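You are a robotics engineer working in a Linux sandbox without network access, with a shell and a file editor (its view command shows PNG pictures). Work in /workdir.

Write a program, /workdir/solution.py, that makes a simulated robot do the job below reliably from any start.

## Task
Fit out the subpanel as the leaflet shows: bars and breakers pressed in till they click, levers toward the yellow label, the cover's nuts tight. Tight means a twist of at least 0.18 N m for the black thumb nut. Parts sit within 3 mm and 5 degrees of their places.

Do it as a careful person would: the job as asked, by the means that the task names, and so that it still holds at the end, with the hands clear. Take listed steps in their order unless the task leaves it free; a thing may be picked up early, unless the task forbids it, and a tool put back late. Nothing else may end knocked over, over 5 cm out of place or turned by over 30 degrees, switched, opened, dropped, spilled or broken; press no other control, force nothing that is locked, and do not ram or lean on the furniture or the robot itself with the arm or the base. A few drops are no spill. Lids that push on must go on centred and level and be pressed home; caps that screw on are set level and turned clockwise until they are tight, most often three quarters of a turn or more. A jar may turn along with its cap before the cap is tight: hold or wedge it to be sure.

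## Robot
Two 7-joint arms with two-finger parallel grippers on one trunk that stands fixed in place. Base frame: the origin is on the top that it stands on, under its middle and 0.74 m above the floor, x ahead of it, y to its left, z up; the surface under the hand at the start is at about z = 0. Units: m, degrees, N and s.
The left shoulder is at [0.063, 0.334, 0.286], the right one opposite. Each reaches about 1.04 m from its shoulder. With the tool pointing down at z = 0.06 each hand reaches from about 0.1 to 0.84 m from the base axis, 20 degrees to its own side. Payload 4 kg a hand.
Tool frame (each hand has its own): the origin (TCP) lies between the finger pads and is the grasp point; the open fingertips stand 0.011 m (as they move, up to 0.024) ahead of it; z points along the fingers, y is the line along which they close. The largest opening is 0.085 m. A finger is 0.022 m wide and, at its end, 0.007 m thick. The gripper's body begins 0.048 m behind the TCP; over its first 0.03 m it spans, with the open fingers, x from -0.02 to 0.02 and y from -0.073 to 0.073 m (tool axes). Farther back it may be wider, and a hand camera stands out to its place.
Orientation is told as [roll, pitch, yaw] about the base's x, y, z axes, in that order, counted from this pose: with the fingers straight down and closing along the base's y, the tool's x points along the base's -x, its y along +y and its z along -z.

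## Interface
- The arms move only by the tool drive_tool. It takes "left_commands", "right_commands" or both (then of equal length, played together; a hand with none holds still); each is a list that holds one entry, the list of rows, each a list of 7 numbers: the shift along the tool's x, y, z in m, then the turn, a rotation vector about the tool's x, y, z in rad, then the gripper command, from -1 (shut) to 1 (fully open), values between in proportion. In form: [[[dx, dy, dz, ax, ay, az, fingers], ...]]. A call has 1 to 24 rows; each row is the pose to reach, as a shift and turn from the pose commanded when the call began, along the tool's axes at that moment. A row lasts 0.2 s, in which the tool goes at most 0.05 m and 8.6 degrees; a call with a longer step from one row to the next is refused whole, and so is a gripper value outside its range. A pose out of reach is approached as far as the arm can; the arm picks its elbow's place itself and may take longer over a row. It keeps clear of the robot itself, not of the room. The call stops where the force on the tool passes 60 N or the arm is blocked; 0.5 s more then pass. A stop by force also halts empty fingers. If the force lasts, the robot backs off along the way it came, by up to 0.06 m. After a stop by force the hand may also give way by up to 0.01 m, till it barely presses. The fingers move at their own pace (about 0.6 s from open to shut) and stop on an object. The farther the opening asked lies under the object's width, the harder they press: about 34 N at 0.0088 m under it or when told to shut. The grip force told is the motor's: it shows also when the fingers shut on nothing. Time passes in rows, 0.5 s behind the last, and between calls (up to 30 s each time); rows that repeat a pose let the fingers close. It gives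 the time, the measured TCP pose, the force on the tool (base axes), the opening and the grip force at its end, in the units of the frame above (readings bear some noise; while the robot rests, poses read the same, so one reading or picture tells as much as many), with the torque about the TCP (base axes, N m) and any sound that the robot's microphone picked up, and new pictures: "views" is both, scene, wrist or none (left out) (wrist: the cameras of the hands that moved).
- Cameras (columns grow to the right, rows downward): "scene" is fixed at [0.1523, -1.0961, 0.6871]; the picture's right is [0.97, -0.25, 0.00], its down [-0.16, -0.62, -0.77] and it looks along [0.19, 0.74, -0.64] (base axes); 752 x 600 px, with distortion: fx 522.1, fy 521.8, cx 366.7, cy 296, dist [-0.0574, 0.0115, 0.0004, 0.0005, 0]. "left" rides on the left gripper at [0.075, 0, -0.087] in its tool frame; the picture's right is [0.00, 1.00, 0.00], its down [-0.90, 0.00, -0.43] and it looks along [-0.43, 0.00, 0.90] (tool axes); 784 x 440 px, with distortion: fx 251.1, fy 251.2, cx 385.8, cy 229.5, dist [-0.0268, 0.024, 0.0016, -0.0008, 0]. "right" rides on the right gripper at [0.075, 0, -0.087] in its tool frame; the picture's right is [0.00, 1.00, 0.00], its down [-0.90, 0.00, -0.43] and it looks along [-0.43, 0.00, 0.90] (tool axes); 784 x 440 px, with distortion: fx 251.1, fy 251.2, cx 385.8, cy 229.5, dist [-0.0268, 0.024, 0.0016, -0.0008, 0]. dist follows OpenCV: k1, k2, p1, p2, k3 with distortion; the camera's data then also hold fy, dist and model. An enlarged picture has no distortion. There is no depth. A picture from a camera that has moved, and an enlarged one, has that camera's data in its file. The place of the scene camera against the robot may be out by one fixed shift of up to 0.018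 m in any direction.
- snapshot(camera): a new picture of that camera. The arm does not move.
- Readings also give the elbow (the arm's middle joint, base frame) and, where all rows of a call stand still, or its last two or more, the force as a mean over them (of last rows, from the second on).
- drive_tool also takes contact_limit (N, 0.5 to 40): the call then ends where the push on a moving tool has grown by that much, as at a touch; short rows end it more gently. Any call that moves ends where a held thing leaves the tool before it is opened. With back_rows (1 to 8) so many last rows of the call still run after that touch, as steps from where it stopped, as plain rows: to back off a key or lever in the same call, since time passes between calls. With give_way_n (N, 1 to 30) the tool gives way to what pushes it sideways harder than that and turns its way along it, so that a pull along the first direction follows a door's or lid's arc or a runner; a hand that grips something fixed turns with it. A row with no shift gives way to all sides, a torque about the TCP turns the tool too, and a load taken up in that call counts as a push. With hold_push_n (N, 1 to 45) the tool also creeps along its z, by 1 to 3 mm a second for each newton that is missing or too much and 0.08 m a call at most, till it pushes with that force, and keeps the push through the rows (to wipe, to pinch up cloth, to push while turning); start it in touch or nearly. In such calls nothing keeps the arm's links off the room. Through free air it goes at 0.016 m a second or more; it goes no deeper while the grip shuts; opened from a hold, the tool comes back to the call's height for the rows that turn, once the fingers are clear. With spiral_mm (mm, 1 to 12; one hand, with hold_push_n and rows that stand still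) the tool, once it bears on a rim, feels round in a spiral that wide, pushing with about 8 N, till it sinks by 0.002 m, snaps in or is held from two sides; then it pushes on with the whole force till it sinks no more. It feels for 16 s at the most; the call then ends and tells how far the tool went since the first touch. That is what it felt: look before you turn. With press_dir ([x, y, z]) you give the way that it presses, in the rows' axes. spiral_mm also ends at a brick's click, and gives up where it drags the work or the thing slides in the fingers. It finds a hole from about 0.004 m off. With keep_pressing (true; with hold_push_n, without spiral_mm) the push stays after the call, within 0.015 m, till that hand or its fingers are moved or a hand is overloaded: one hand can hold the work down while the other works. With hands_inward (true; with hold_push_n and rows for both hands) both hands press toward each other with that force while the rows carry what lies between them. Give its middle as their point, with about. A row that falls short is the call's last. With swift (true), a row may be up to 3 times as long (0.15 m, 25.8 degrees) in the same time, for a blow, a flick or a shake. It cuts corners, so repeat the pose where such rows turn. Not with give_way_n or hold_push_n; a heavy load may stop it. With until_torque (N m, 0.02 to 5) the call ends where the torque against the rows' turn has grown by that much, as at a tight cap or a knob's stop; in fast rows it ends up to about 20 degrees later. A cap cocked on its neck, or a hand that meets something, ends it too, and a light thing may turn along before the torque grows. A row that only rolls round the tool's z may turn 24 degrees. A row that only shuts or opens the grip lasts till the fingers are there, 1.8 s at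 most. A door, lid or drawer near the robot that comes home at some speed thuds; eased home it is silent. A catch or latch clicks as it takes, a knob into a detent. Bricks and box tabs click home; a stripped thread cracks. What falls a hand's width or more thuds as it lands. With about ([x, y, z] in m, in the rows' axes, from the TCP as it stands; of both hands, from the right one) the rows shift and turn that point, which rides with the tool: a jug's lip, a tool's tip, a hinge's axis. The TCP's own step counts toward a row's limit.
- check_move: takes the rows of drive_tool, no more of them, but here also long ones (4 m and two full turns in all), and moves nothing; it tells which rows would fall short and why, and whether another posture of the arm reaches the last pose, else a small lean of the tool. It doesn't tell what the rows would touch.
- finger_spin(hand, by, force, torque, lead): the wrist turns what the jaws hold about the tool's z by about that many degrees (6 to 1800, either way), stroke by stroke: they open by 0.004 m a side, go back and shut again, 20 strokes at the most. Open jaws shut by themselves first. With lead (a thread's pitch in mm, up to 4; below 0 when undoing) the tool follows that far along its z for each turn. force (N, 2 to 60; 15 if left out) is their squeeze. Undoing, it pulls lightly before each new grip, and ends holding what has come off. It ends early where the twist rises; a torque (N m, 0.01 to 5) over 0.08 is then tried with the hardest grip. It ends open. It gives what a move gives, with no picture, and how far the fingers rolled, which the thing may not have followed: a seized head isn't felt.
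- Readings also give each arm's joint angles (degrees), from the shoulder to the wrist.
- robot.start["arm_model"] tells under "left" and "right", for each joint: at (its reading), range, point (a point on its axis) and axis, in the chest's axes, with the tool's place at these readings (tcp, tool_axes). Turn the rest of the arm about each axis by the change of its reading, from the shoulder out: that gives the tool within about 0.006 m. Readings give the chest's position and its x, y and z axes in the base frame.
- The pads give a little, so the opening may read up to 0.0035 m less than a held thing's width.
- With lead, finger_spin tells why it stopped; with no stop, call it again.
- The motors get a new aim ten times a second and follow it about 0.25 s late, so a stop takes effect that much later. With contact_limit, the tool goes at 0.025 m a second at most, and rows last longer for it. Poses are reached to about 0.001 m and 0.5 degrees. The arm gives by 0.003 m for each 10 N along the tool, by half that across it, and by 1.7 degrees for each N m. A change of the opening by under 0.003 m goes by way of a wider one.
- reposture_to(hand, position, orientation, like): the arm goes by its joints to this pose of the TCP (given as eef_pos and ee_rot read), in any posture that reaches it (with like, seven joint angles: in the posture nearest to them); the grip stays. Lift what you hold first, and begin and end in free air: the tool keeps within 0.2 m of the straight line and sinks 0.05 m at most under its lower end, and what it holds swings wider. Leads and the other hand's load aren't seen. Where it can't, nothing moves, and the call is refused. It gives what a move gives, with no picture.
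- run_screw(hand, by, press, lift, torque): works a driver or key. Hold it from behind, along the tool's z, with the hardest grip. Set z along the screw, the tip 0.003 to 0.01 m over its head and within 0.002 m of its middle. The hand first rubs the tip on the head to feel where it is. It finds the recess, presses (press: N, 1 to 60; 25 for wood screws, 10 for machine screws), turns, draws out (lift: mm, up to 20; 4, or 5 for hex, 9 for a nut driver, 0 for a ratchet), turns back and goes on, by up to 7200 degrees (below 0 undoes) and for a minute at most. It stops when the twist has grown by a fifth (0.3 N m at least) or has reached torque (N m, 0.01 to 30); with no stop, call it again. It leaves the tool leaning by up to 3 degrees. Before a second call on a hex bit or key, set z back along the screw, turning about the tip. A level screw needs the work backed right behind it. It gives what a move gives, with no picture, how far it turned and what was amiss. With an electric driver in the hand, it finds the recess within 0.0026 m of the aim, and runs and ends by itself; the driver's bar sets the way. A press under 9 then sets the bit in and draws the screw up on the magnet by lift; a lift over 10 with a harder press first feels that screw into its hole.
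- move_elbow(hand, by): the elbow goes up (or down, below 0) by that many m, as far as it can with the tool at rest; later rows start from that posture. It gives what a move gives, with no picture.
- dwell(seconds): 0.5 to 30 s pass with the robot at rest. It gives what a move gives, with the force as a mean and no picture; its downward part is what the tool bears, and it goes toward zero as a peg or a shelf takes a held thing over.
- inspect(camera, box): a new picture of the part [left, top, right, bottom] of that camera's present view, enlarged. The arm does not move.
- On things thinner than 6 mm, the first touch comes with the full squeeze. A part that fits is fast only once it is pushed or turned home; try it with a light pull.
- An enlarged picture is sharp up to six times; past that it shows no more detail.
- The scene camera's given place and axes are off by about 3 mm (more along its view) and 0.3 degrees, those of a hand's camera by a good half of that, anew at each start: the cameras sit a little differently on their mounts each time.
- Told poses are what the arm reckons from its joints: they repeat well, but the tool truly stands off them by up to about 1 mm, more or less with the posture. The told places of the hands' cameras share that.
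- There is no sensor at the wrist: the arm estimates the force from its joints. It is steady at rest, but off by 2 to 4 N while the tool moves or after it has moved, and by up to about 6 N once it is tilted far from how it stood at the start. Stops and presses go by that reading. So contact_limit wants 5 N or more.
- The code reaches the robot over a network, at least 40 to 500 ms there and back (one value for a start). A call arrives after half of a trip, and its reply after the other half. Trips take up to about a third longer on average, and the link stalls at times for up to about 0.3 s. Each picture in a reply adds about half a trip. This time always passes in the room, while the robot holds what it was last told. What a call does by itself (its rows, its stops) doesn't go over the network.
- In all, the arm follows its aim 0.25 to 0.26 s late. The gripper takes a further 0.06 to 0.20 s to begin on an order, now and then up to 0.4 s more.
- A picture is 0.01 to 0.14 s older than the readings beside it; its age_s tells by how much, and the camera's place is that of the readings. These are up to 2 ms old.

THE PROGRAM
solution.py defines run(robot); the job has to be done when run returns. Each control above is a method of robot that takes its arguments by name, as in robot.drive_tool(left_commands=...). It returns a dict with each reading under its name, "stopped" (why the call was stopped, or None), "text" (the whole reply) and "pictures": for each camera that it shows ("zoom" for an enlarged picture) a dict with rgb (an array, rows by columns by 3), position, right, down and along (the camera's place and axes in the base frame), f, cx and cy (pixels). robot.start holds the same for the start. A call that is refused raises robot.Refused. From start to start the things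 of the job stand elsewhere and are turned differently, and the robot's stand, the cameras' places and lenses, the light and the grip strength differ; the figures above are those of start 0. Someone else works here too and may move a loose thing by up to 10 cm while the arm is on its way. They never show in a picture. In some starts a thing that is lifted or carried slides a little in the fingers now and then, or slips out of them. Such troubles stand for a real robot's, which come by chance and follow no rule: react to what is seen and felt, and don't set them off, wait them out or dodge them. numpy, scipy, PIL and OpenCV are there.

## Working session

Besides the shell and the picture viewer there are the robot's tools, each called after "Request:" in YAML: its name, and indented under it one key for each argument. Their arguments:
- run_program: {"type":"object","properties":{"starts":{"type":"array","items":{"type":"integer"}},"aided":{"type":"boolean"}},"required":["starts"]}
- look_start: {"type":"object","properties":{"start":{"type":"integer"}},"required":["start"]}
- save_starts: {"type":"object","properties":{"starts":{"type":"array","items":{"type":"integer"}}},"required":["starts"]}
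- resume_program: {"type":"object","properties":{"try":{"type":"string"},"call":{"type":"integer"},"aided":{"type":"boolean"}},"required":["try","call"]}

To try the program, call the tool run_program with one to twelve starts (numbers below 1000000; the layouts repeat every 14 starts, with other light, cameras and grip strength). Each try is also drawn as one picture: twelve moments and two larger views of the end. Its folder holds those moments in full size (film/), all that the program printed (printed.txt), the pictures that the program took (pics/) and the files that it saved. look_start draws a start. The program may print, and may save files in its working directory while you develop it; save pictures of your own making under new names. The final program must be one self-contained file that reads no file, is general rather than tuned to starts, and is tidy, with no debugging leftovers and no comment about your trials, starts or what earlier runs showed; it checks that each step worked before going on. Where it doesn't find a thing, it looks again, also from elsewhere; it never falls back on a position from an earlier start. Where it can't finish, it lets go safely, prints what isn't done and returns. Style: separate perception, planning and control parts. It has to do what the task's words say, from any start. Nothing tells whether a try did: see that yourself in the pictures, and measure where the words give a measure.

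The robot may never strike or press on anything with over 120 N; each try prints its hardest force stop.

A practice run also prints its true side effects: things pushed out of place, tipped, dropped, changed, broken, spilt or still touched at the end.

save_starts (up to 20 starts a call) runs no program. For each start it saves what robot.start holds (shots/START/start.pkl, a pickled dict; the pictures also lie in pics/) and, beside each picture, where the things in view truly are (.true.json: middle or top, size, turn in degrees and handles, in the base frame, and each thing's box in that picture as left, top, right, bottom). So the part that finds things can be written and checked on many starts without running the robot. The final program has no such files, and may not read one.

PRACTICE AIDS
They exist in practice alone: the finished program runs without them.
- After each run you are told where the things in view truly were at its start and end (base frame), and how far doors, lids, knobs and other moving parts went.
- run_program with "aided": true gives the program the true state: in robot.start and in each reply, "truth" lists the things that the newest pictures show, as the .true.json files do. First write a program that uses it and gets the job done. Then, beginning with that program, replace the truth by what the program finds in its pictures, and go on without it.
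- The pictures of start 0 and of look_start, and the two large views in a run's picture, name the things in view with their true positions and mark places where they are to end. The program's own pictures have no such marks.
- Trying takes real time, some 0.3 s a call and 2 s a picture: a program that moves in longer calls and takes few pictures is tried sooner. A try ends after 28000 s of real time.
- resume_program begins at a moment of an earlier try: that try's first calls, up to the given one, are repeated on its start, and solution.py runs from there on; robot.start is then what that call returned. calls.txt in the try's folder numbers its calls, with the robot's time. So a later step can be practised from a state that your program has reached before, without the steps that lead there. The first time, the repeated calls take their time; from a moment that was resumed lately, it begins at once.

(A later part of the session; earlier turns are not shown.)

```bash
cd /workdir && cat src/40_kin.py src/45_plan.py src/60_arm.py
```

```text
# ======================================================================================================================
# Planning: the arms' kinematics
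# ======================================================================================================================

class Chain:
    """One arm's joints, from the model that the robot tells at its start. Angles are in radians."""

    WRIST_TO_TCP = 0.31
    MARGINS = np.radians([6, 6, 6, 0, 6, 6, 6])

    def __init__(self, start, side):
        model = start['arm_model'][side]
        chest = frame(start['chest position'], np.array(start['chest axes']).T)
        self.zero = np.radians(model['at'])
        self.low, self.high = np.radians(model['range']).T + np.array([self.MARGINS, -self.MARGINS])
        self.low[3], self.high[3] = self.low[3] + math.radians(8), self.high[3] - math.radians(1)
        self.points, self.axes = carry(chest, model['point']), unit(np.array(model['axis']) @ chest[:3, :3].T)
        self.tool = chest @ frame(model['tcp'], Rotation.from_matrix(np.array(model['tool_axes']).T).as_matrix())
        self.cross = np.array([np.cross(np.eye(3), axis) for axis in self.axes])
        self.foot = self.points[0, :2]

    def forward(self, joints):
        """The tool's pose, and a point on each joint's axis with that axis."""
        change = (joints - self.zero)[:, None, None]
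        turns = np.eye(3) + np.sin(change) * self.cross + (1 - np.cos(change)) * (self.cross @ self.cross)
        axes, offset = np.eye(3), np.zeros(3)
        points, directions = np.empty((7, 3)), np.empty((7, 3))
        for i in range(7):
            points[i], directions[i] = axes @ self.points[i] + offset, axes @ self.axes[i]
            axes = axes @ turns[i]
            offset = points[i] - axes @ self.points[i]
        return frame(offset, axes) @ self.tool, points, directions

    def swing(self, joints):
        """The first joint's angle that points the arm at where its wrist is in this posture."""
        x, y = self.forward(joints)[1][5, :2] - self.foot
        return math.atan2(y, x) * np.sign(self.axes[0, 2])

    def solve(self, pose, near=None):
        """Joint angles for a tool pose with the elbow straight up, or None where there are none."""
        wrist = pose[:3, 3] - self.WRIST_TO_TCP * pose[:3, 2] - self.points[1]
        if not 0.22 < np.linalg.norm(wrist) < 0.75:
            return None
        if near is None:
            joints = np.radians([0.0, 25, 0, 90, 0, 65, 0])
            joints[0] = math.atan2(wrist[1], wrist[0]) * np.sign(self.axes[0, 2])
            tool, _, directions = self.forward(joints)
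            spin = tool[:3, :3].T @ pose[:3, :3]
            joints[6] = math.atan2(spin[1, 0] - spin[0, 1], spin[0, 0] + spin[1, 1]) * np.sign(directions[6] @ tool[:3, 2])
        else:
            joints = near.copy()
        free = [0, 1, 3, 4, 5, 6]
        for _ in range(25):
            tool, points, directions = self.forward(joints)
            error = np.r_[pose[:3, 3] - tool[:3, 3], 0.3 * cv2.Rodrigues(pose[:3, :3] @ tool[:3, :3].T)[0][:, 0]]
            if np.abs(error).max() < 0.3 * MM:
                if near is None:
                    joints = (joints + np.pi) % (2 * np.pi) - np.pi
                return joints if ((joints > self.low) & (joints < self.high)).all() else None
            slopes = np.vstack([np.cross(directions, tool[:3, 3] - points).T, 0.3 * directions.T])[:, free]
            step = slopes.T @ np.linalg.solve(slopes @ slopes.T + 1e-4 * np.eye(6), error)
            joints[free] += step / max(1, np.abs(step).max() / 0.5)
        return None

    def links(self, joints):
        """Balls that cover the column, upper arm, forearm and wrist: their centres, radii, and which link each is of."""
        tool, points, _ = self.forward(joints)
        corners = [np.r_[self.foot, 0.02], points[1], points[3], points[5], tool[:3, 3] - 0.15 * tool[:3, 2]]
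        centres = np.vstack([np.linspace(a, b, 12) for a, b in itertools.pairwise(corners)])
        return centres, np.repeat([0.047, 0.055, 0.048, 0.043], 12), np.repeat(range(4), 12)



# ======================================================================================================================
# Planning: room, routes and grips
# ======================================================================================================================

TRAVEL_HEIGHT = 0.13
SLACK, RELEASE = 12 * MM, 8 * MM
POLE = (np.linspace((0, 0, 0.03), (0, 0, 0.75), 13), np.full(13, 0.065))

# A part's pose in the tool's frame, its width between the pads, and a cost that is 0 for a hold fit for fitting it.
Hold = collections.namedtuple('Hold', 'pose width cost')
# The posture from which a hand can come straight down to a pose, and a cost for how tight it is there.
Access = collections.namedtuple('Access', 'joints cost')
# One trip of a part: to a `seat` in the housing's frame, or else to a `place` on the table.
Transfer = collections.namedtuple('Transfer', 'cost arm part hold seat place')
View = collections.namedtuple('View', 'arm joints yaw offset')


def travel(postures):
    """About how many seconds the arm needs to pass through the postures."""
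    return sum(0.8 + math.degrees(np.abs(b - a).max()) / 20 for a, b in itertools.pairwise(postures))


def yaw_gap(a, b):
    return abs((a - b + 180) % 360 - 180)


@functools.cache
def holds_of(kind):
    """The ways to hold a part, with the tool leaning to any degree about the line along which the fingers close."""
    holds = []
    for (number, grip), flip, lean, less in itertools.product(enumerate(kind.grips + kind.spare_grips), (0, 180),
                                                              range(-135, 136, 15), (0, 3, 6)):
        tool = frame(grip.centre) @ turn('z', grip.yaw + flip) @ turn('y', lean) @ frame(axes=TOOL_DOWN)
        tool = tool @ shift(z=grip.bite - less * MM - fingertip(grip.width))
        points = hand_points(tool, grip.width + 2 * MM)
        points = points[np.linalg.norm(points - kind.shape.middle, axis=1) < kind.shape.radius + 0.02]
        if grip.bite - less * MM > -1 * MM and kind.shape.gap(points).min() > 0:
            holds.append(Hold(inverse(tool), grip.width, abs(lean) / 5 + less + (number >= len(kind.grips))))
    return sorted(holds, key=lambda hold: hold.cost)


def ball_gap(points, centres, radii):
    """Each point's distance from the nearest ball."""
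    return (cdist(points, centres) - radii).min(1)


def hand_points(tool, opening, load=None):
    """Points on the gripper, and on the load (a shape and its pose in the tool's frame)."""
    points = gripper_shape(round(opening / MM)).points
    return carry(tool, points if load is None else np.vstack([points, carry(load[1], load[0].points)]))


def raised(tool, opening, load=None):
    """The pose straight above at which the hand and its load pass over everything."""
    return shift(z=max(0.0, TRAVEL_HEIGHT - hand_points(tool, opening, load)[:, 2].min())) @ tool


class Planner:
    """Finds postures, routes and grips that keep clear of the things and of the robot itself."""

    def __init__(self, table, arms):
        self.table, self.arms, self.failed_grasps = table, arms, []
        self.parking = {arm: arm.chain.solve(pointing_down(0.17, arm.outward * 0.67, 0.30, -60 * arm.outward)) for arm in arms}

    def other(self, arm):
        return self.arms[1 - self.arms.index(arm)]

    def gaps(self, points, without=()):
        """Each point's distance from the table and the things, as far as it is under 6 cm."""
        gaps = np.minimum(points[:, 2], 0.06)
        for shape, pose in self.table.bodies(without):
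            local = carry(inverse(pose), points)
            near = (np.abs(local - shape.middle) < shape.size / 2 + 0.06).all(1)
            if near.any():
                gaps[near] = np.minimum(gaps[near], shape.gap(local[near]))
        return gaps

    def arm_is_clear(self, arm, joints, points, other_joints, without=()):
        """Whether the links, and the given points of the hand, keep off the robot; and the links off the things."""
        centres, radii, link = arm.chain.links(joints)
        other = self.other(arm).chain
        hand = carry(other.forward(other_joints)[0], [(0, 0, -0.02), (0, 0, -0.09), (0.06, 0, -0.12)])
        balls = [np.concatenate(v) for v in zip(other.links(other_joints), (hand, np.full(3, 0.075)), POLE)]
        moving = link > 0
        return (ball_gap(points[::3], *balls).min() > 0.015
                and ball_gap(points[::3], centres[link < 2], radii[link < 2]).min() > 0.01
                and (ball_gap(centres[moving], *balls) - radii[moving]).min() > 0.015
                and (self.gaps(centres[moving], without) - radii[moving]).min() > 0.004)

    def is_free(self, arm, joints, opening, load=None, other_joints=None, without=()):
        """Whether the arm may pass through this posture on its travels."""
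        points = hand_points(arm.chain.forward(joints)[0], opening, load)
        other_joints = self.other(arm).joints if other_joints is None else other_joints
        return (points[:, 2].min() > TRAVEL_HEIGHT - 0.02 and self.gaps(points[::3], without).min() > 0.012
                and self.arm_is_clear(arm, joints, points, other_joints, without))

    def route(self, arm, goal, load=None):
        """Postures that lead from the present one to the goal, each within a short swing of the one before."""
        def drawn_in(swing, roll, height):
            joints = arm.chain.solve(pointing_down(*arm.chain.foot + (0.33, 0), height, 0) @ turn('z', 180))
            return np.r_[arm.chain.swing(swing), joints[1:6], roll[6]]

        def legs_are_free(postures):
            return all(self.is_free(arm, a + share * (b - a), arm.width, load) for a, b in itertools.pairwise(postures)
                       for share in np.linspace(0, 1, 2 + int(np.abs(b - a).max() / 0.08))[1:])

        start = arm.joints
        ways = [[]]
        for height in (0.25, 0.36):
            first, last = drawn_in(start, start, height), drawn_in(goal, goal, height)
            ways += [[(first + last) / 2], [first], [last], [first, last],
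                     [first, drawn_in(start, goal, height), last], [first, drawn_in(goal, start, height), last]]
        for way in sorted(ways, key=lambda w: travel([start, *w, goal])):
            if legs_are_free([start, *way, goal]):
                return [p for a, b in itertools.pairwise([start, *way, goal])
                        for p in np.linspace(a, b, 2 + int(abs(arm.chain.swing(b) - arm.chain.swing(a)) / 1.2))[1:]]
        raise Trouble(f'the {arm.side} arm has no free way')

    def start_cost(self, arm, joints):
        """About how long it takes to clear the other arm away and bring this one into a posture."""
        other = self.other(arm)
        return travel([arm.joints, joints]) + (0 if self.is_parked(other) else travel([other.joints, self.parking[other]]) + 5)

    def is_parked(self, arm):
        return distance(arm.pose, arm.chain.forward(self.parking[arm])[0]) < 0.02

    def views(self, arms, point, offsets, height):
        """Postures from which a hand's camera looks down on a point that lies one of the offsets ahead of it."""
        for arm, yaw, offset in itertools.product(arms, range(0, 360, 15), offsets):
            tool = standing(*point[:2], height, yaw) @ pointing_down(CAMERA_ON_TOOL[0, 3] - offset, 0, 0, 0)
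            joints = arm.chain.solve(tool)
            if joints is not None and self.is_free(arm, joints, FULL_OPENING, None, self.parking[self.other(arm)]):
                yield View(arm, joints, yaw, offset)

    def search_view(self, point, earlier):
        """A view of the point, from another side than the earlier ones."""
        def cost(view):
            novelty = min([90, *(yaw_gap(view.yaw, v.yaw) for v in earlier)])
            return self.start_cost(view.arm, view.joints) + 100 * view.offset - novelty / 3
        return min(self.views(self.arms, point, (0.07, 0.17), 0.26), key=cost, default=None)

    def housing_views(self, arm):
        """Three views of the housing from far apart, if possible facing its long walls."""
        housing = self.table.housing.pose

        def merit(views):
            apart = min(yaw_gap(a.yaw, b.yaw) for a, b in itertools.combinations(views, 2))
            walls = sum(any(v.offset > 0.15 and yaw_gap(v.yaw, yaw_of(housing) + side) < 25 for v in views) for side in (90, -90))
            return min(apart, 80) + 40 * walls - travel([arm.joints, *(v.joints for v in views)])

        views = sorted(self.views([arm], housing[:3, 3], (0.1, 0.2), 0.24), key=lambda v: v.joints[6])
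        triples = [*itertools.combinations(views, 3), *itertools.combinations(views[::-1], 3)]
        if not triples:
            raise Trouble(f'the {arm.side} hand cannot look at the housing')
        return max(triples, key=merit)

    def access(self, arm, pose, hold, part, opening):
        """How the arm gets down to the part in this hold, were the part at this pose; None if it cannot."""
        tool, load, without = pose @ inverse(hold.pose), (part.shape, hold.pose), [part]
        if tool[2, 2] > -0.56 or abs(tool[2, 1]) > 0.2 or (joints := arm.chain.solve(tool)) is None:
            return None
        points = hand_points(tool, min(opening, FULL_OPENING))
        floor = min(carry(pose, part.shape.points)[:, 2].min(), 4 * MM)
        gap = min(self.gaps(points, without).min(), points[:, 2].min() - floor)
        if gap < 1.2 * MM:
            return None
        top = raised(tool, opening, load)
        for share in (0, 0.5, 1):
            tool_there = blend(tool, top, share)
            joints = arm.chain.solve(tool_there, joints)
            points_there = hand_points(tool_there, opening, load)
            if joints is None or not self.arm_is_clear(arm, joints, points_there, self.parking[self.other(arm)], without):
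                return None
        at_limit = np.degrees(np.minimum(joints - arm.chain.low, arm.chain.high - joints)).min()
        cost = 1.5 * max(0, 6 - gap / MM) + 0.5 * max(0, 14 - points[:, 2].min() / MM) + 0.5 * max(0, 10 - at_limit)
        cost += 25 * sum(distance(tool, t) < 0.006 and angle_between(tool, t) < 20 for t in self.failed_grasps)
        return Access(joints, cost)

    def fitting(self, part, pose, seat):
        """The best trip straight into the seat for a part at this pose; None if there is none."""
        transfers, known = [], {}
        for arm, hold in itertools.product(self.arms, [hold for hold in holds_of(part.kind) if hold.cost == 0]):
            pick = self.access(arm, pose, hold, part, hold.width + SLACK) if tilt_of(pose) < 15 else None
            for turned in [seat @ turn('z', degrees) for degrees in part.kind.turns if pick]:
                key = arm, (np.round(turned @ inverse(hold.pose), 3) + 0.0).tobytes()
                if key not in known:
                    known[key] = self.access(arm, self.table.housing.pose @ turned, hold, part, hold.width + RELEASE)
                if put := known[key]:
                    cost = self.start_cost(arm, pick.joints) + travel([pick.joints, put.joints]) + pick.cost + put.cost
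                    transfers.append(Transfer(cost + 2 * abs(put.joints[6]) * (part.kind is NUT), arm, part, hold, turned, None))
        return min(transfers, key=lambda t: t.cost, default=None)

    def free_spots(self, part, seat):
        """Spots on the bare table, the handiest for this part and its seat first."""
        room = self.table.room[self.table.room[:, 2] > part.shape.size[:2].min() / 2 + 0.02]
        room = room[self.gaps(np.c_[room[:, :2], np.full(len(room), 0.07)], [part]) > 0.035]
        goal = carry(self.table.housing.pose, seat[:3, 3])
        cost = np.linalg.norm(room[:, :2] - goal[:2], axis=1) + 0.5 * np.linalg.norm(room[:, :2] - part.middle[:2], axis=1)
        spots = []
        for spot in room[np.argsort(cost - 3 * np.minimum(room[:, 2], 0.07)), :2]:
            if all(np.linalg.norm(spot - other) > 0.04 for other in spots):
                spots.append(spot)
        return spots[:40]

    def fits_on_table(self, part, pose):
        points = carry(pose, part.shape.points[::5])
        room = self.table.room[cdist(points[:, :2], self.table.room[:, :2]).argmin(1), 2]
        gaps = [shape.gap(carry(inverse(at), points)).min() for shape, at in self.table.bodies([part])]
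        return room.min() > 0.014 and min(gaps) > 0.025

    def setting_down(self, arm, part, hold, seat, joints, rest=0):
        """Where an arm that holds a part can lay it, so that it can be fitted from there if it lies upright."""
        for spot in self.free_spots(part, seat):
            places = [standing(*spot, 0, yaw) @ part.kind.rests[rest] for yaw in range(0, 360, 30)]
            puts = [(self.access(arm, place, hold, part, hold.width + RELEASE), place)
                    for place in places if self.fits_on_table(part, place)]
            for put, place in sorted((p for p in puts if p[0]), key=lambda p: travel([joints, p[0].joints]) + p[0].cost)[:3]:
                if rest or self.fitting(part, place, seat):
                    return Transfer(travel([joints, put.joints]) + put.cost, arm, part, hold, None, place)
        return None

    def relay(self, part, seat):
        """A trip to a better place on the table, for a part that lies too near an arm's foot, too far off or tumbled."""
        picks = []
        for hold, arm in itertools.product(holds_of(part.kind), self.arms):
            if picks and hold.cost > min(p[0] for p in picks) + 12:
                break
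            if pick := self.access(arm, part.pose, hold, part, hold.width + SLACK):
                picks.append((2 * hold.cost + pick.cost + 0.3 * self.start_cost(arm, pick.joints), arm, hold, pick.joints))
        rests = [i for i, rest in enumerate(part.kind.rests) if i == 0 or tilt_of(rest) < tilt_of(part.pose) - 45]
        for rest in rests:
            can_turn = [p for p in picks if (part.kind.rests[rest] @ inverse(p[2].pose))[2, 2] < -0.56]
            for _, arm, hold, joints in sorted(can_turn, key=lambda p: p[0])[:6]:
                if transfer := self.setting_down(arm, part, hold, seat, joints, rest):
                    return transfer
        return None

    def transfer(self, kind, seat):
        """The next trip that brings a part of this kind to the seat, or nearer to it."""
        parts = sorted((part for part in self.table.parts if part.kind is kind), key=lambda part: tilt_of(part.pose))
        direct = [transfer for part in parts if (transfer := self.fitting(part, part.pose, seat))]
        if direct:
            return min(direct, key=lambda t: t.cost)
        for part in parts:
            if transfer := self.relay(part, seat):
                return transfer
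        return None

# ======================================================================================================================
# Control: one arm
# ======================================================================================================================

class Link:
    """The line to the robot. It keeps the last readings, and whether the last sound was that of a catch taking."""

    def __init__(self, robot):
        self.robot, self.reply, self.clicked = robot, robot.start, False

    def call(self, control, **arguments):
        try:
            self.reply = getattr(self.robot, control)(**arguments)
        except self.robot.Refused as refusal:
            raise Trouble(f'{control} was refused: {refusal}') from None
        for sound in re.findall('snap|click|pop', str(self.reply.get('heard'))):
            self.clicked = sound != 'pop'
        return self.reply


class Arm:
    """Moves one hand by poses in the base frame and takes its camera's pictures."""

    def __init__(self, link, side):
        self.link, self.side, self.outward = link, side, 1 if side == 'left' else -1
        self.chain = Chain(link.reply, side)
        self.aim, self.opening, self.stopped = self.pose, FULL_OPENING, None
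        self.camera_fix, self.calibrated = np.zeros(6), False
        lens = link.reply['pictures'][side]
        self.focal, self.centre = lens['f'], np.array([lens['cx'], lens['cy']])
        self.picture_size = np.array(lens['rgb'].shape[1::-1])

    def reading(self, name):
        return np.array(self.link.reply[f'{self.side}_{name}'], float)

    @property
    def pose(self):
        return frame(self.reading('eef_pos'), Rotation.from_euler('xyz', self.reading('ee_rot'), degrees=True).as_matrix() @ TOOL_DOWN)

    @property
    def joints(self):
        return np.radians(self.reading('joint angles'))

    @property
    def width(self):
        return float(self.reading('gripper_width'))

    def command(self, control, goal, **arguments):
        """Make a call that should end at the goal. Returns whether it got there without a stop."""
        self.stopped = self.link.call(control, **arguments)['stopped']
        self.aim = self.pose if self.stopped or goal is None else goal
        return not self.stopped

    def rows(self, poses):
        fingers = float(np.clip(2 * self.opening / FULL_OPENING - 1, -1, 1))
        steps = [inverse(self.aim) @ pose for pose in poses]
        return {f'{self.side}_commands': [[[*s[:3, 3].tolist(), *rotation_vector(s[:3, :3]).tolist(), fingers] for s in steps]]}

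    def follow(self, poses, **options):
        """Drive through the poses, one to a row. Returns whether the last one was commanded without a stop."""
        parts = (poses[first:first + 24] for first in range(0, len(poses), 24))
        return all(self.command('drive_tool', part[-1], views='none', **self.rows(part), **options) for part in parts)

    def steps(self, waypoints, step, rest=0):
        """Rows along the waypoints, none longer than `step` or 7.5 degrees, easing in and out."""
        poses = [self.aim, *waypoints]
        lengths = [max(distance(a, b) / step, angle_between(a, b) / 7.5, 1e-6) for a, b in itertools.pairwise(poses)]
        marks = np.r_[0, np.cumsum(lengths)]
        sizes = np.ones(math.ceil(marks[-1] - 1e-3) or 1)
        if len(sizes) > 2:
            sizes = np.r_[0.35, 0.7, sizes[2:], 0.65, 0.3]
        rows = []
        for mark in np.cumsum(sizes) / sizes.sum() * marks[-1]:
            i = min(np.searchsorted(marks, mark, 'right') - 1, len(lengths) - 1)
            rows.append(blend(poses[i], poses[i + 1], min(1.0, (mark - marks[i]) / lengths[i])))
        return rows + rows[-1:] * rest

    def move(self, *waypoints, step=0.044, rest=0, **options):
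        return self.follow(self.steps(waypoints, step, rest), **options)

    def settle(self, target):
        """Go to a pose nearby in free air and take out what error remains."""
        self.move(target, step=0.02, rest=1)
        for _ in range(2):
            if distance(self.pose, target) < 0.3 * MM and angle_between(self.pose, target) < 0.25:
                break
            self.aim = self.pose
            self.follow([target] * 2)

    def lower(self, depth, force):
        """Go straight down slowly until the push has grown by the force. Returns whether it did."""
        return not self.move(shift(z=-depth) @ self.aim, step=1.8 * MM, contact_limit=force)

    def reposture(self, joints):
        pose = self.chain.forward(joints)[0]
        angles = Rotation.from_matrix(pose[:3, :3] @ TOOL_DOWN).as_euler('xyz', degrees=True)
        return self.command('reposture_to', pose, hand=self.side, position=pose[:3, 3].tolist(), orientation=angles.tolist(),
                            like=np.degrees(joints).tolist())

    def set_fingers(self, opening):
        self.opening = min(opening, FULL_OPENING)
        self.follow([self.aim])

    def spin(self, degrees, torque):
        """Turn what is between the fingers down its thread. Returns whether the twist rose to the torque."""
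        self.command('finger_spin', None, hand=self.side, by=degrees, force=25, torque=torque, lead=THREAD_PITCH / MM)
        self.opening = self.width
        return 'torque' in str(self.stopped)

    def look(self, points, margin=0.0):
        """An enlarged picture that holds these points and a margin around them."""
        local = carry(inverse(self.pose @ CAMERA_ON_TOOL), np.atleast_2d(points))
        depth = np.maximum(local[:, 2:], 0.02)
        pixels, border = self.centre + self.focal * local[:, :2] / depth, self.focal * margin / depth + 4
        low, high = (np.clip(v, 0, self.picture_size) for v in ((pixels - border).min(0), (pixels + border).max(0)))
        size = self.picture_size * max(((high - low) / self.picture_size).max(), 1 / 6)
        corner = np.clip((low + high - size) / 2, 0, self.picture_size - size)
        return self.picture(corner, size)

    def look_around(self, share):
        """A picture of a share of the camera's view, on the side away from the fingers."""
        return self.picture(np.array([self.picture_size[0] * (1 - share) / 2, 0]), self.picture_size * share)

    def picture(self, corner, size):
        reply = self.link.call('inspect', camera=self.side, box=[int(round(v)) for v in (*corner, *(corner + size))])
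        return Picture(reply['pictures']['zoom'], self.camera_fix, self.pose, self.width)
```

```bash
cd /workdir && cat src/70_job.py
```

```text
# ======================================================================================================================
# Control: the job
# ======================================================================================================================

class Fitter:
    """Works through the leaflet's steps with one arm at a time, while the other waits out of the way."""

    ATTEMPTS = 10
    HOVER = 4 * MM
    FEELERS = [standing(x * MM, y * MM, 0, 0) for x, y in
               ((0, 0), (0, 0), (0.9, 0), (-0.9, 0), (0, 0.9), (0, -0.9), (1.8, 0), (-1.8, 0), (0, 1.8), (0, -1.8))]

    def __init__(self, robot):
        self.link, self.table = Link(robot), Table()
        self.arms = [Arm(self.link, 'left'), Arm(self.link, 'right')]
        self.planner = Planner(self.table, self.arms)
        self.steps = list(STEPS)
        self.arm, self.held, self.hold = self.arms[0], None, None
        self.last_seen, self.label_known = [], False

    # Moving about

    @property
    def load(self):
        return self.held and (self.held.shape, self.hold.pose)

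    def go(self, arm, joints):
        for posture in self.planner.route(arm, joints, self.load):
            arrived = arm.reposture(posture)
            self.check_grip()
            if not arrived:
                raise Trouble(f'the {arm.side} arm was stopped: {arm.stopped}')

    def take_over(self, arm):
        """Clear the other arm away, so that this one can work."""
        other = self.planner.other(arm)
        if not self.planner.is_parked(other):
            self.go(other, self.planner.parking[other])
        self.arm = arm

    def rise(self):
        top = raised(self.arm.aim, self.arm.width, self.load)
        if distance(top, self.arm.aim) > 3 * MM:
            self.arm.move(top, step=0.02, rest=1)
        self.check_grip()

    def go_and_open(self, arm, joints):
        self.go(arm, joints)
        arm.set_fingers(FULL_OPENING)

    # Finding the things

    def missing(self):
        needed = collections.Counter(kind for kind, _ in self.steps)
        return list((needed - collections.Counter(part.kind for part in self.table.parts)).elements())

    def survey(self):
        """Look over the whole table with both hands, until the housing is found."""
        outer_first = sorted(self.arms, key=lambda arm: -abs(arm.pose[1, 3]))
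        for x, aside in ((0.33, 0.0), (0.3, -0.08), (0.36, 0.06)):
            def station(arm, y):
                return arm.chain.solve(pointing_down(x, arm.outward * (y + aside), 0.34, -90 * arm.outward))

            for arm in outer_first[::-1]:
                self.go(arm, station(arm, 0.6))
            pictures = []
            for self.arm in outer_first:
                for y in (0.6, 0.35, 0.09):
                    self.go_and_open(self.arm, station(self.arm, y))
                    pictures.append(self.arm.look_around(0.65))
                if self.arm is outer_first[0]:
                    self.go(self.arm, self.planner.parking[self.arm])
            housing = find_housing(pictures)
            if housing.score > 0.45:
                self.table.housing, self.table.span = Thing(HOUSING, housing.pose), find_span(pictures)
                leaflet = find_leaflet(pictures, [(HOUSING, housing.pose)])
                if leaflet.score > 0.3:
                    self.table.leaflet = Thing(LEAFLET, leaflet.pose)
                self.take_stock(pictures)
                self.table.room = find_room(pictures, self.table)
                return
        raise Trouble('the housing was not found')

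    def forget(self, part):
        self.last_seen.insert(0, part.middle)
        self.table.parts.remove(part)

    def take_stock(self, pictures):
        """Drop the parts that are no longer where they were, and find those that are missing."""
        for part in list(self.table.parts):
            others = self.table.bodies([part])
            views = [p for p in pictures if in_plain_view(p, part.middle, others) and unit(p.eye - part.middle)[2] > 0.8]
            if views and part.kind is not COVER and max(seen_again(p, part, others).score for p in views) < 0.35:
                self.forget(part)
        self.table.parts += find_parts(pictures, self.missing(), self.table)

    def search(self, kind):
        """Look for a missing part where something was last seen, from several sides, and then all over the table."""
        start = self.last_seen[0] if self.last_seen else self.arm.pose[:3, 3]
        grid = [np.array([x, y, 0]) for x in (0.2, 0.42) for y in np.linspace(self.table.span[0] + 0.13, self.table.span[1] - 0.13, 6)]
        places = [*(self.last_seen[:2] * 3), *sorted(grid, key=lambda place: np.linalg.norm(place - start))]
        views = []
        for place in places:
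            if kind not in self.missing():
                break
            if view := self.planner.search_view(place, views[-2:]):
                views.append(view)
                self.take_over(view.arm)
                self.go_and_open(view.arm, view.joints)
                self.take_stock([view.arm.look_around(0.7)])
        if not self.missing():
            self.last_seen.clear()

    def study_housing(self):
        """From three sides: find the camera's true place on the working hand, and the wall that bears the label."""
        arm, housing = self.arm, self.table.housing
        pictures = []
        for view in self.planner.housing_views(arm):
            self.go_and_open(arm, view.joints)
            pictures.append(arm.look(housing.corners))
        fit = calibrate(pictures, housing, self.table.bodies([housing]))
        if fit.score < 0.6:
            arm.camera_fix[:] = 0
            self.find_housing_again(pictures)
            raise Trouble('the housing is not where it was')
        housing.pose = fit.pose
        if not self.label_known:
            evidence = label_evidence(pictures, housing.pose)
            if abs(evidence) < 0.2:
                raise Trouble('the yellow label was not seen')
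            housing.pose, self.label_known = housing.pose @ turn('z', 0 if evidence > 0 else 180), True
        arm.calibrated = True

    def find_housing_again(self, pictures):
        housing = self.table.housing
        fit = find_housing(pictures, housing.shape)
        if fit.score > 0.5:
            housing.pose = fit.pose @ turn('z', 0 if yaw_gap(yaw_of(fit.pose), yaw_of(housing.pose)) < 90 else 180)

    # Taking a part

    def check_grip(self):
        if self.held and self.arm.width < self.hold.width - 5 * MM:
            self.last_seen.insert(0, (self.arm.pose @ self.hold.pose)[:3, 3])
            self.held = None
            raise Trouble('it slipped out of the fingers')

    def watch(self, part, pictures):
        """Take one more picture of a loose part and bring its pose up to date."""
        pictures.append(self.arm.look(part.corners, 0.012))
        found = refit_resting(pictures, part, self.table.bodies([part]))
        if found.score < LEAST_SCORE:
            self.forget(part)
            self.rise()
            self.arm.set_fingers(FULL_OPENING)
            self.take_stock([self.arm.look_around(0.85)])
            raise Trouble('it is not where it was')
        part.pose = found.pose

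    def pick(self, part, hold):
        arm, opening, pictures = self.arm, hold.width + SLACK, []

        def access():
            if found := self.planner.access(arm, part.pose, hold, part, opening):
                return found
            raise Trouble('it lies otherwise than it seemed')

        self.go_and_open(arm, access().joints)
        self.watch(part, pictures)
        access()
        grasp, arm.opening = part.pose @ inverse(hold.pose), min(opening, FULL_OPENING)
        self.planner.failed_grasps.append(grasp)
        arm.move(raised(grasp, opening, (part.shape, hold.pose)), step=0.02, rest=1)
        if not arm.move(shift(z=0.03) @ grasp, step=5 * MM, rest=1, contact_limit=8):
            raise Trouble('the hand met something on its way down')
        self.watch(part, pictures)
        grasp = part.pose @ inverse(hold.pose)
        arm.settle(shift(z=0.03) @ grasp)
        if not arm.move(grasp, step=3 * MM, rest=1, contact_limit=7) and arm.pose[2, 3] > grasp[2, 3] + 2.5 * MM:
            raise Trouble('the fingers met something')
        taken = inverse(arm.pose) @ part.pose
        arm.set_fingers(0)
        if abs(arm.width - hold.width) > 3.5 * MM:
            arm.set_fingers(opening)
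            self.rise()
            self.forget(part)
            raise Trouble('the fingers did not close on it as they should')
        self.planner.failed_grasps.pop()
        self.table.parts.remove(part)
        self.held, self.hold = part, hold._replace(pose=frame((taken[0, 3], hold.pose[1, 3], taken[2, 3]), hold.pose[:3, :3]))
        self.rise()

    # Putting it down

    def tool_for(self, pose):
        return pose @ inverse(self.hold.pose)

    def carry_over(self, pose):
        access = self.planner.access(self.arm, pose, self.hold, self.held, self.hold.width + RELEASE)
        if not access:
            raise Trouble('the hand cannot get down with it there')
        self.go(self.arm, access.joints)
        self.arm.follow([self.arm.aim])

    def let_go(self):
        part, part.pose = self.held, self.arm.pose @ self.hold.pose
        self.held = None
        self.arm.set_fingers(self.hold.width + RELEASE)
        return part

    def set_down(self, place):
        self.carry_over(place)
        held = self.arm.pose @ self.hold.pose
        picture = self.arm.look(carry(held, self.held.shape.corners), 0.015)
        fit = refit_held(picture, self.held.shape, self.hold.pose, self.table.bodies())
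        if fit.score > 0.45 and self.planner.access(self.arm, place, self.hold._replace(pose=fit.pose), self.held, self.hold.width):
            self.hold = self.hold._replace(pose=fit.pose)
        self.arm.move(raised(self.tool_for(place), self.hold.width, self.load), step=0.02)
        if self.arm.move(shift(z=0.008) @ self.tool_for(place), step=5 * MM, contact_limit=7):
            self.arm.lower(0.016, 6)
        self.check_grip()
        part = self.let_go()
        part.pose = place
        self.table.parts.append(part)
        self.rise()

    def sight(self, seat):
        """See in one picture how the part sits in the fingers and where the housing stands."""
        housing, part = self.table.housing, self.held
        self.check_grip()
        point = carry(housing.pose, seat[:3, 3])
        around = point + 0.06 * np.array([(1, 0, 0), (-1, 0, 0), (0, 1, 0), (0, -1, 0)])
        picture = self.arm.look([*carry(self.arm.pose @ self.hold.pose, part.shape.corners), *around], 0.004)
        held = refit_held(picture, part.shape, self.hold.pose, self.table.bodies())
        if held.score < 0.4:
            raise Trouble('it does not sit in the fingers as it should')
        self.hold = self.hold._replace(pose=held.pose)
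        fit = refit_housing(picture, housing, [*self.table.bodies([housing]), (part.shape, picture.tool @ held.pose)], point)
        if fit.score < 0.45:
            self.arm.calibrated = False
            raise Trouble('the housing is not where it was')
        housing.pose = fit.pose

    def press(self, seat):
        """Push the part down into its seat. Returns whether it is home."""
        kind = self.held.kind
        self.link.clicked = False
        for force in (8, 16, 24):
            def height():
                return (inverse(self.table.housing.pose @ seat) @ self.arm.pose @ self.hold.pose)[2, 3] - kind.thread

            self.arm.lower(max(height(), 0) + 0.004 + force * 0.4 * MM, force)
            self.check_grip()
            if self.link.clicked if kind.clicks else height() < 3.5 * MM and force > 8:
                return True
            if height() > 3.5 * MM and force > 8:
                break
        return False

    def install(self, seat):
        arm, housing, kind = self.arm, self.table.housing, self.held.kind

        def over_seat(offset):
            return self.tool_for(housing.pose @ shift(z=kind.lead_in + self.HOVER) @ offset)

        self.carry_over(housing.pose @ seat)
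        self.sight(seat)
        if not self.planner.access(arm, housing.pose @ seat, self.hold, self.held, self.hold.width + RELEASE):
            raise Trouble('it has slid too far in the fingers')
        beside = over_seat(shift(x=kind.aside) @ seat)
        arm.settle(raised(beside, self.hold.width, self.load))
        arm.move(beside, step=5 * MM, rest=1, contact_limit=8)
        for number, feeler in enumerate(self.FEELERS):
            if number < 2:
                self.sight(seat)
            arm.settle(over_seat(seat @ feeler))
            if self.press(seat):
                self.let_go()
                return
            arm.move(over_seat(seat @ feeler), step=0.01, rest=1)
        raise Trouble('it does not go into its seat')

    def seen_in_seat(self, kind, seat):
        """From above, with the hand clear: the pose of a fitted part in its seat's frame, or None if it is not there."""
        housing = self.table.housing
        self.rise()
        corners = carry(housing.pose @ seat, kind.shape.corners)
        picture = self.arm.look(corners, 0.03)
        others = self.table.bodies([housing])
        fit = refit_housing(picture, housing, [*others, (kind.shape, housing.pose @ seat)], corners.mean(0))
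        pose = (fit.pose if fit.score > 0.45 else housing.pose) @ seat
        if kind.thread:
            guess = vote([picture], kind.shape, pose, twists(z=(14, 1)), self.table.bodies())
            fit = refine([picture], kind.shape, guess.pose, spreads(0.05, 0.05, 3, 0.1, 0.1, 0.1), self.table.bodies())
        else:
            fit = refine([picture], kind.shape, pose, spreads(1, 1, 1, 1, 1, 1), self.table.bodies())
        return inverse(pose) @ fit.pose if fit.score > 0.3 else None

    def tighten(self, seat):
        """Run down the nut that has been set on its stud, until the twist shows that it is tight."""
        arm, housing = self.arm, self.table.housing
        grip = NUT.grips[0]
        over_nut, height = grip.centre[2] - grip.bite + fingertip(grip.width), NUT.thread
        for degrees, torque in ((1800, 0.3), (720, 0.3), (720, 0.3), (360, 0.24), (720, 0.24)):
            arm.set_fingers(grip.width + SLACK)
            yaw = yaw_of(arm.pose @ frame(axes=TOOL_DOWN))
            arm.settle(pointing_down(*carry(housing.pose @ seat, (0, 0, height + over_nut)), yaw))
            tight = arm.spin(degrees, torque)
            height = max(0.0, height - abs(self.link.reply.get('fingers rolled', 0)) / 360 * THREAD_PITCH)
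            if tight:
                seen = self.seen_in_seat(NUT, seat)
                if seen is None:
                    break
                height = max(0.0, seen[2, 3])
                if height < 2 * MM:
                    return
        raise Trouble('it does not tighten on its stud')

    # The steps

    def regain_order(self, seat):
        """After a setback: get the hand up, and lay down what it holds."""
        self.check_grip()
        self.rise()
        if self.held:
            transfer = self.planner.setting_down(self.arm, self.held, self.hold, seat, self.arm.joints)
            self.set_down(transfer.place if transfer else self.held.pose)

    def advance(self, kind, seat):
        """Bring a part one trip nearer to its seat. Returns whether it is fitted now."""
        self.regain_order(seat)
        if kind in self.missing():
            self.search(kind)
        transfer = self.planner.transfer(kind, seat)
        if not transfer:
            for part in [part for part in self.table.parts if part.kind is kind]:
                self.forget(part)
            raise Trouble('none is in sight and within reach')
        self.take_over(transfer.arm)
        if not self.arm.calibrated and transfer.seat is not None:
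            self.study_housing()
            return False
        self.pick(transfer.part, transfer.hold)
        if transfer.seat is None:
            self.set_down(transfer.place)
            return False
        self.install(transfer.seat)
        self.last_seen.insert(0, carry(self.table.housing.pose, seat[:3, 3]))
        if kind.thread:
            self.tighten(transfer.seat)
        else:
            seen = self.seen_in_seat(kind, transfer.seat)
            if seen is None or (not self.link.clicked if kind.clicks else np.linalg.norm(seen[:3, 3]) > 3 * MM):
                raise Trouble('it has not stayed in its seat')
        self.last_seen.pop(0)
        return True

    def do_step(self):
        kind, offset = self.steps[0][0], np.array(self.steps[0][1]) * MM
        self.planner.failed_grasps.clear()
        for _ in range(self.ATTEMPTS):
            try:
                if self.advance(kind, frame(offset)):
                    self.table.housing.shape = self.table.housing.shape.joined(kind.shape, offset)
                    self.steps.pop(0)
                    return
            except Trouble as trouble:
                print(f'{kind.name}: {trouble}')
        raise Trouble(f'the {kind.name} could not be fitted')

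    def withdraw(self):
        """Lay down whatever is held, and take both hands clear."""
        try:
            self.regain_order(np.eye(4))
        except Trouble:
            if self.held:
                self.arm.lower(TRAVEL_HEIGHT + 0.05, 6)
                self.let_go()
                self.rise()
        with contextlib.suppress(Trouble):
            self.take_over(self.planner.other(self.arm))


def run(robot):
    fitter = Fitter(robot)
    try:
        fitter.survey()
        while fitter.steps:
            fitter.do_step()
        print('The subpanel is fitted out.')
    except Trouble as trouble:
        print(f'Stopped, as {trouble}. Not done: {", ".join(kind.name for kind, _ in fitter.steps)}.')
    fitter.withdraw()
```

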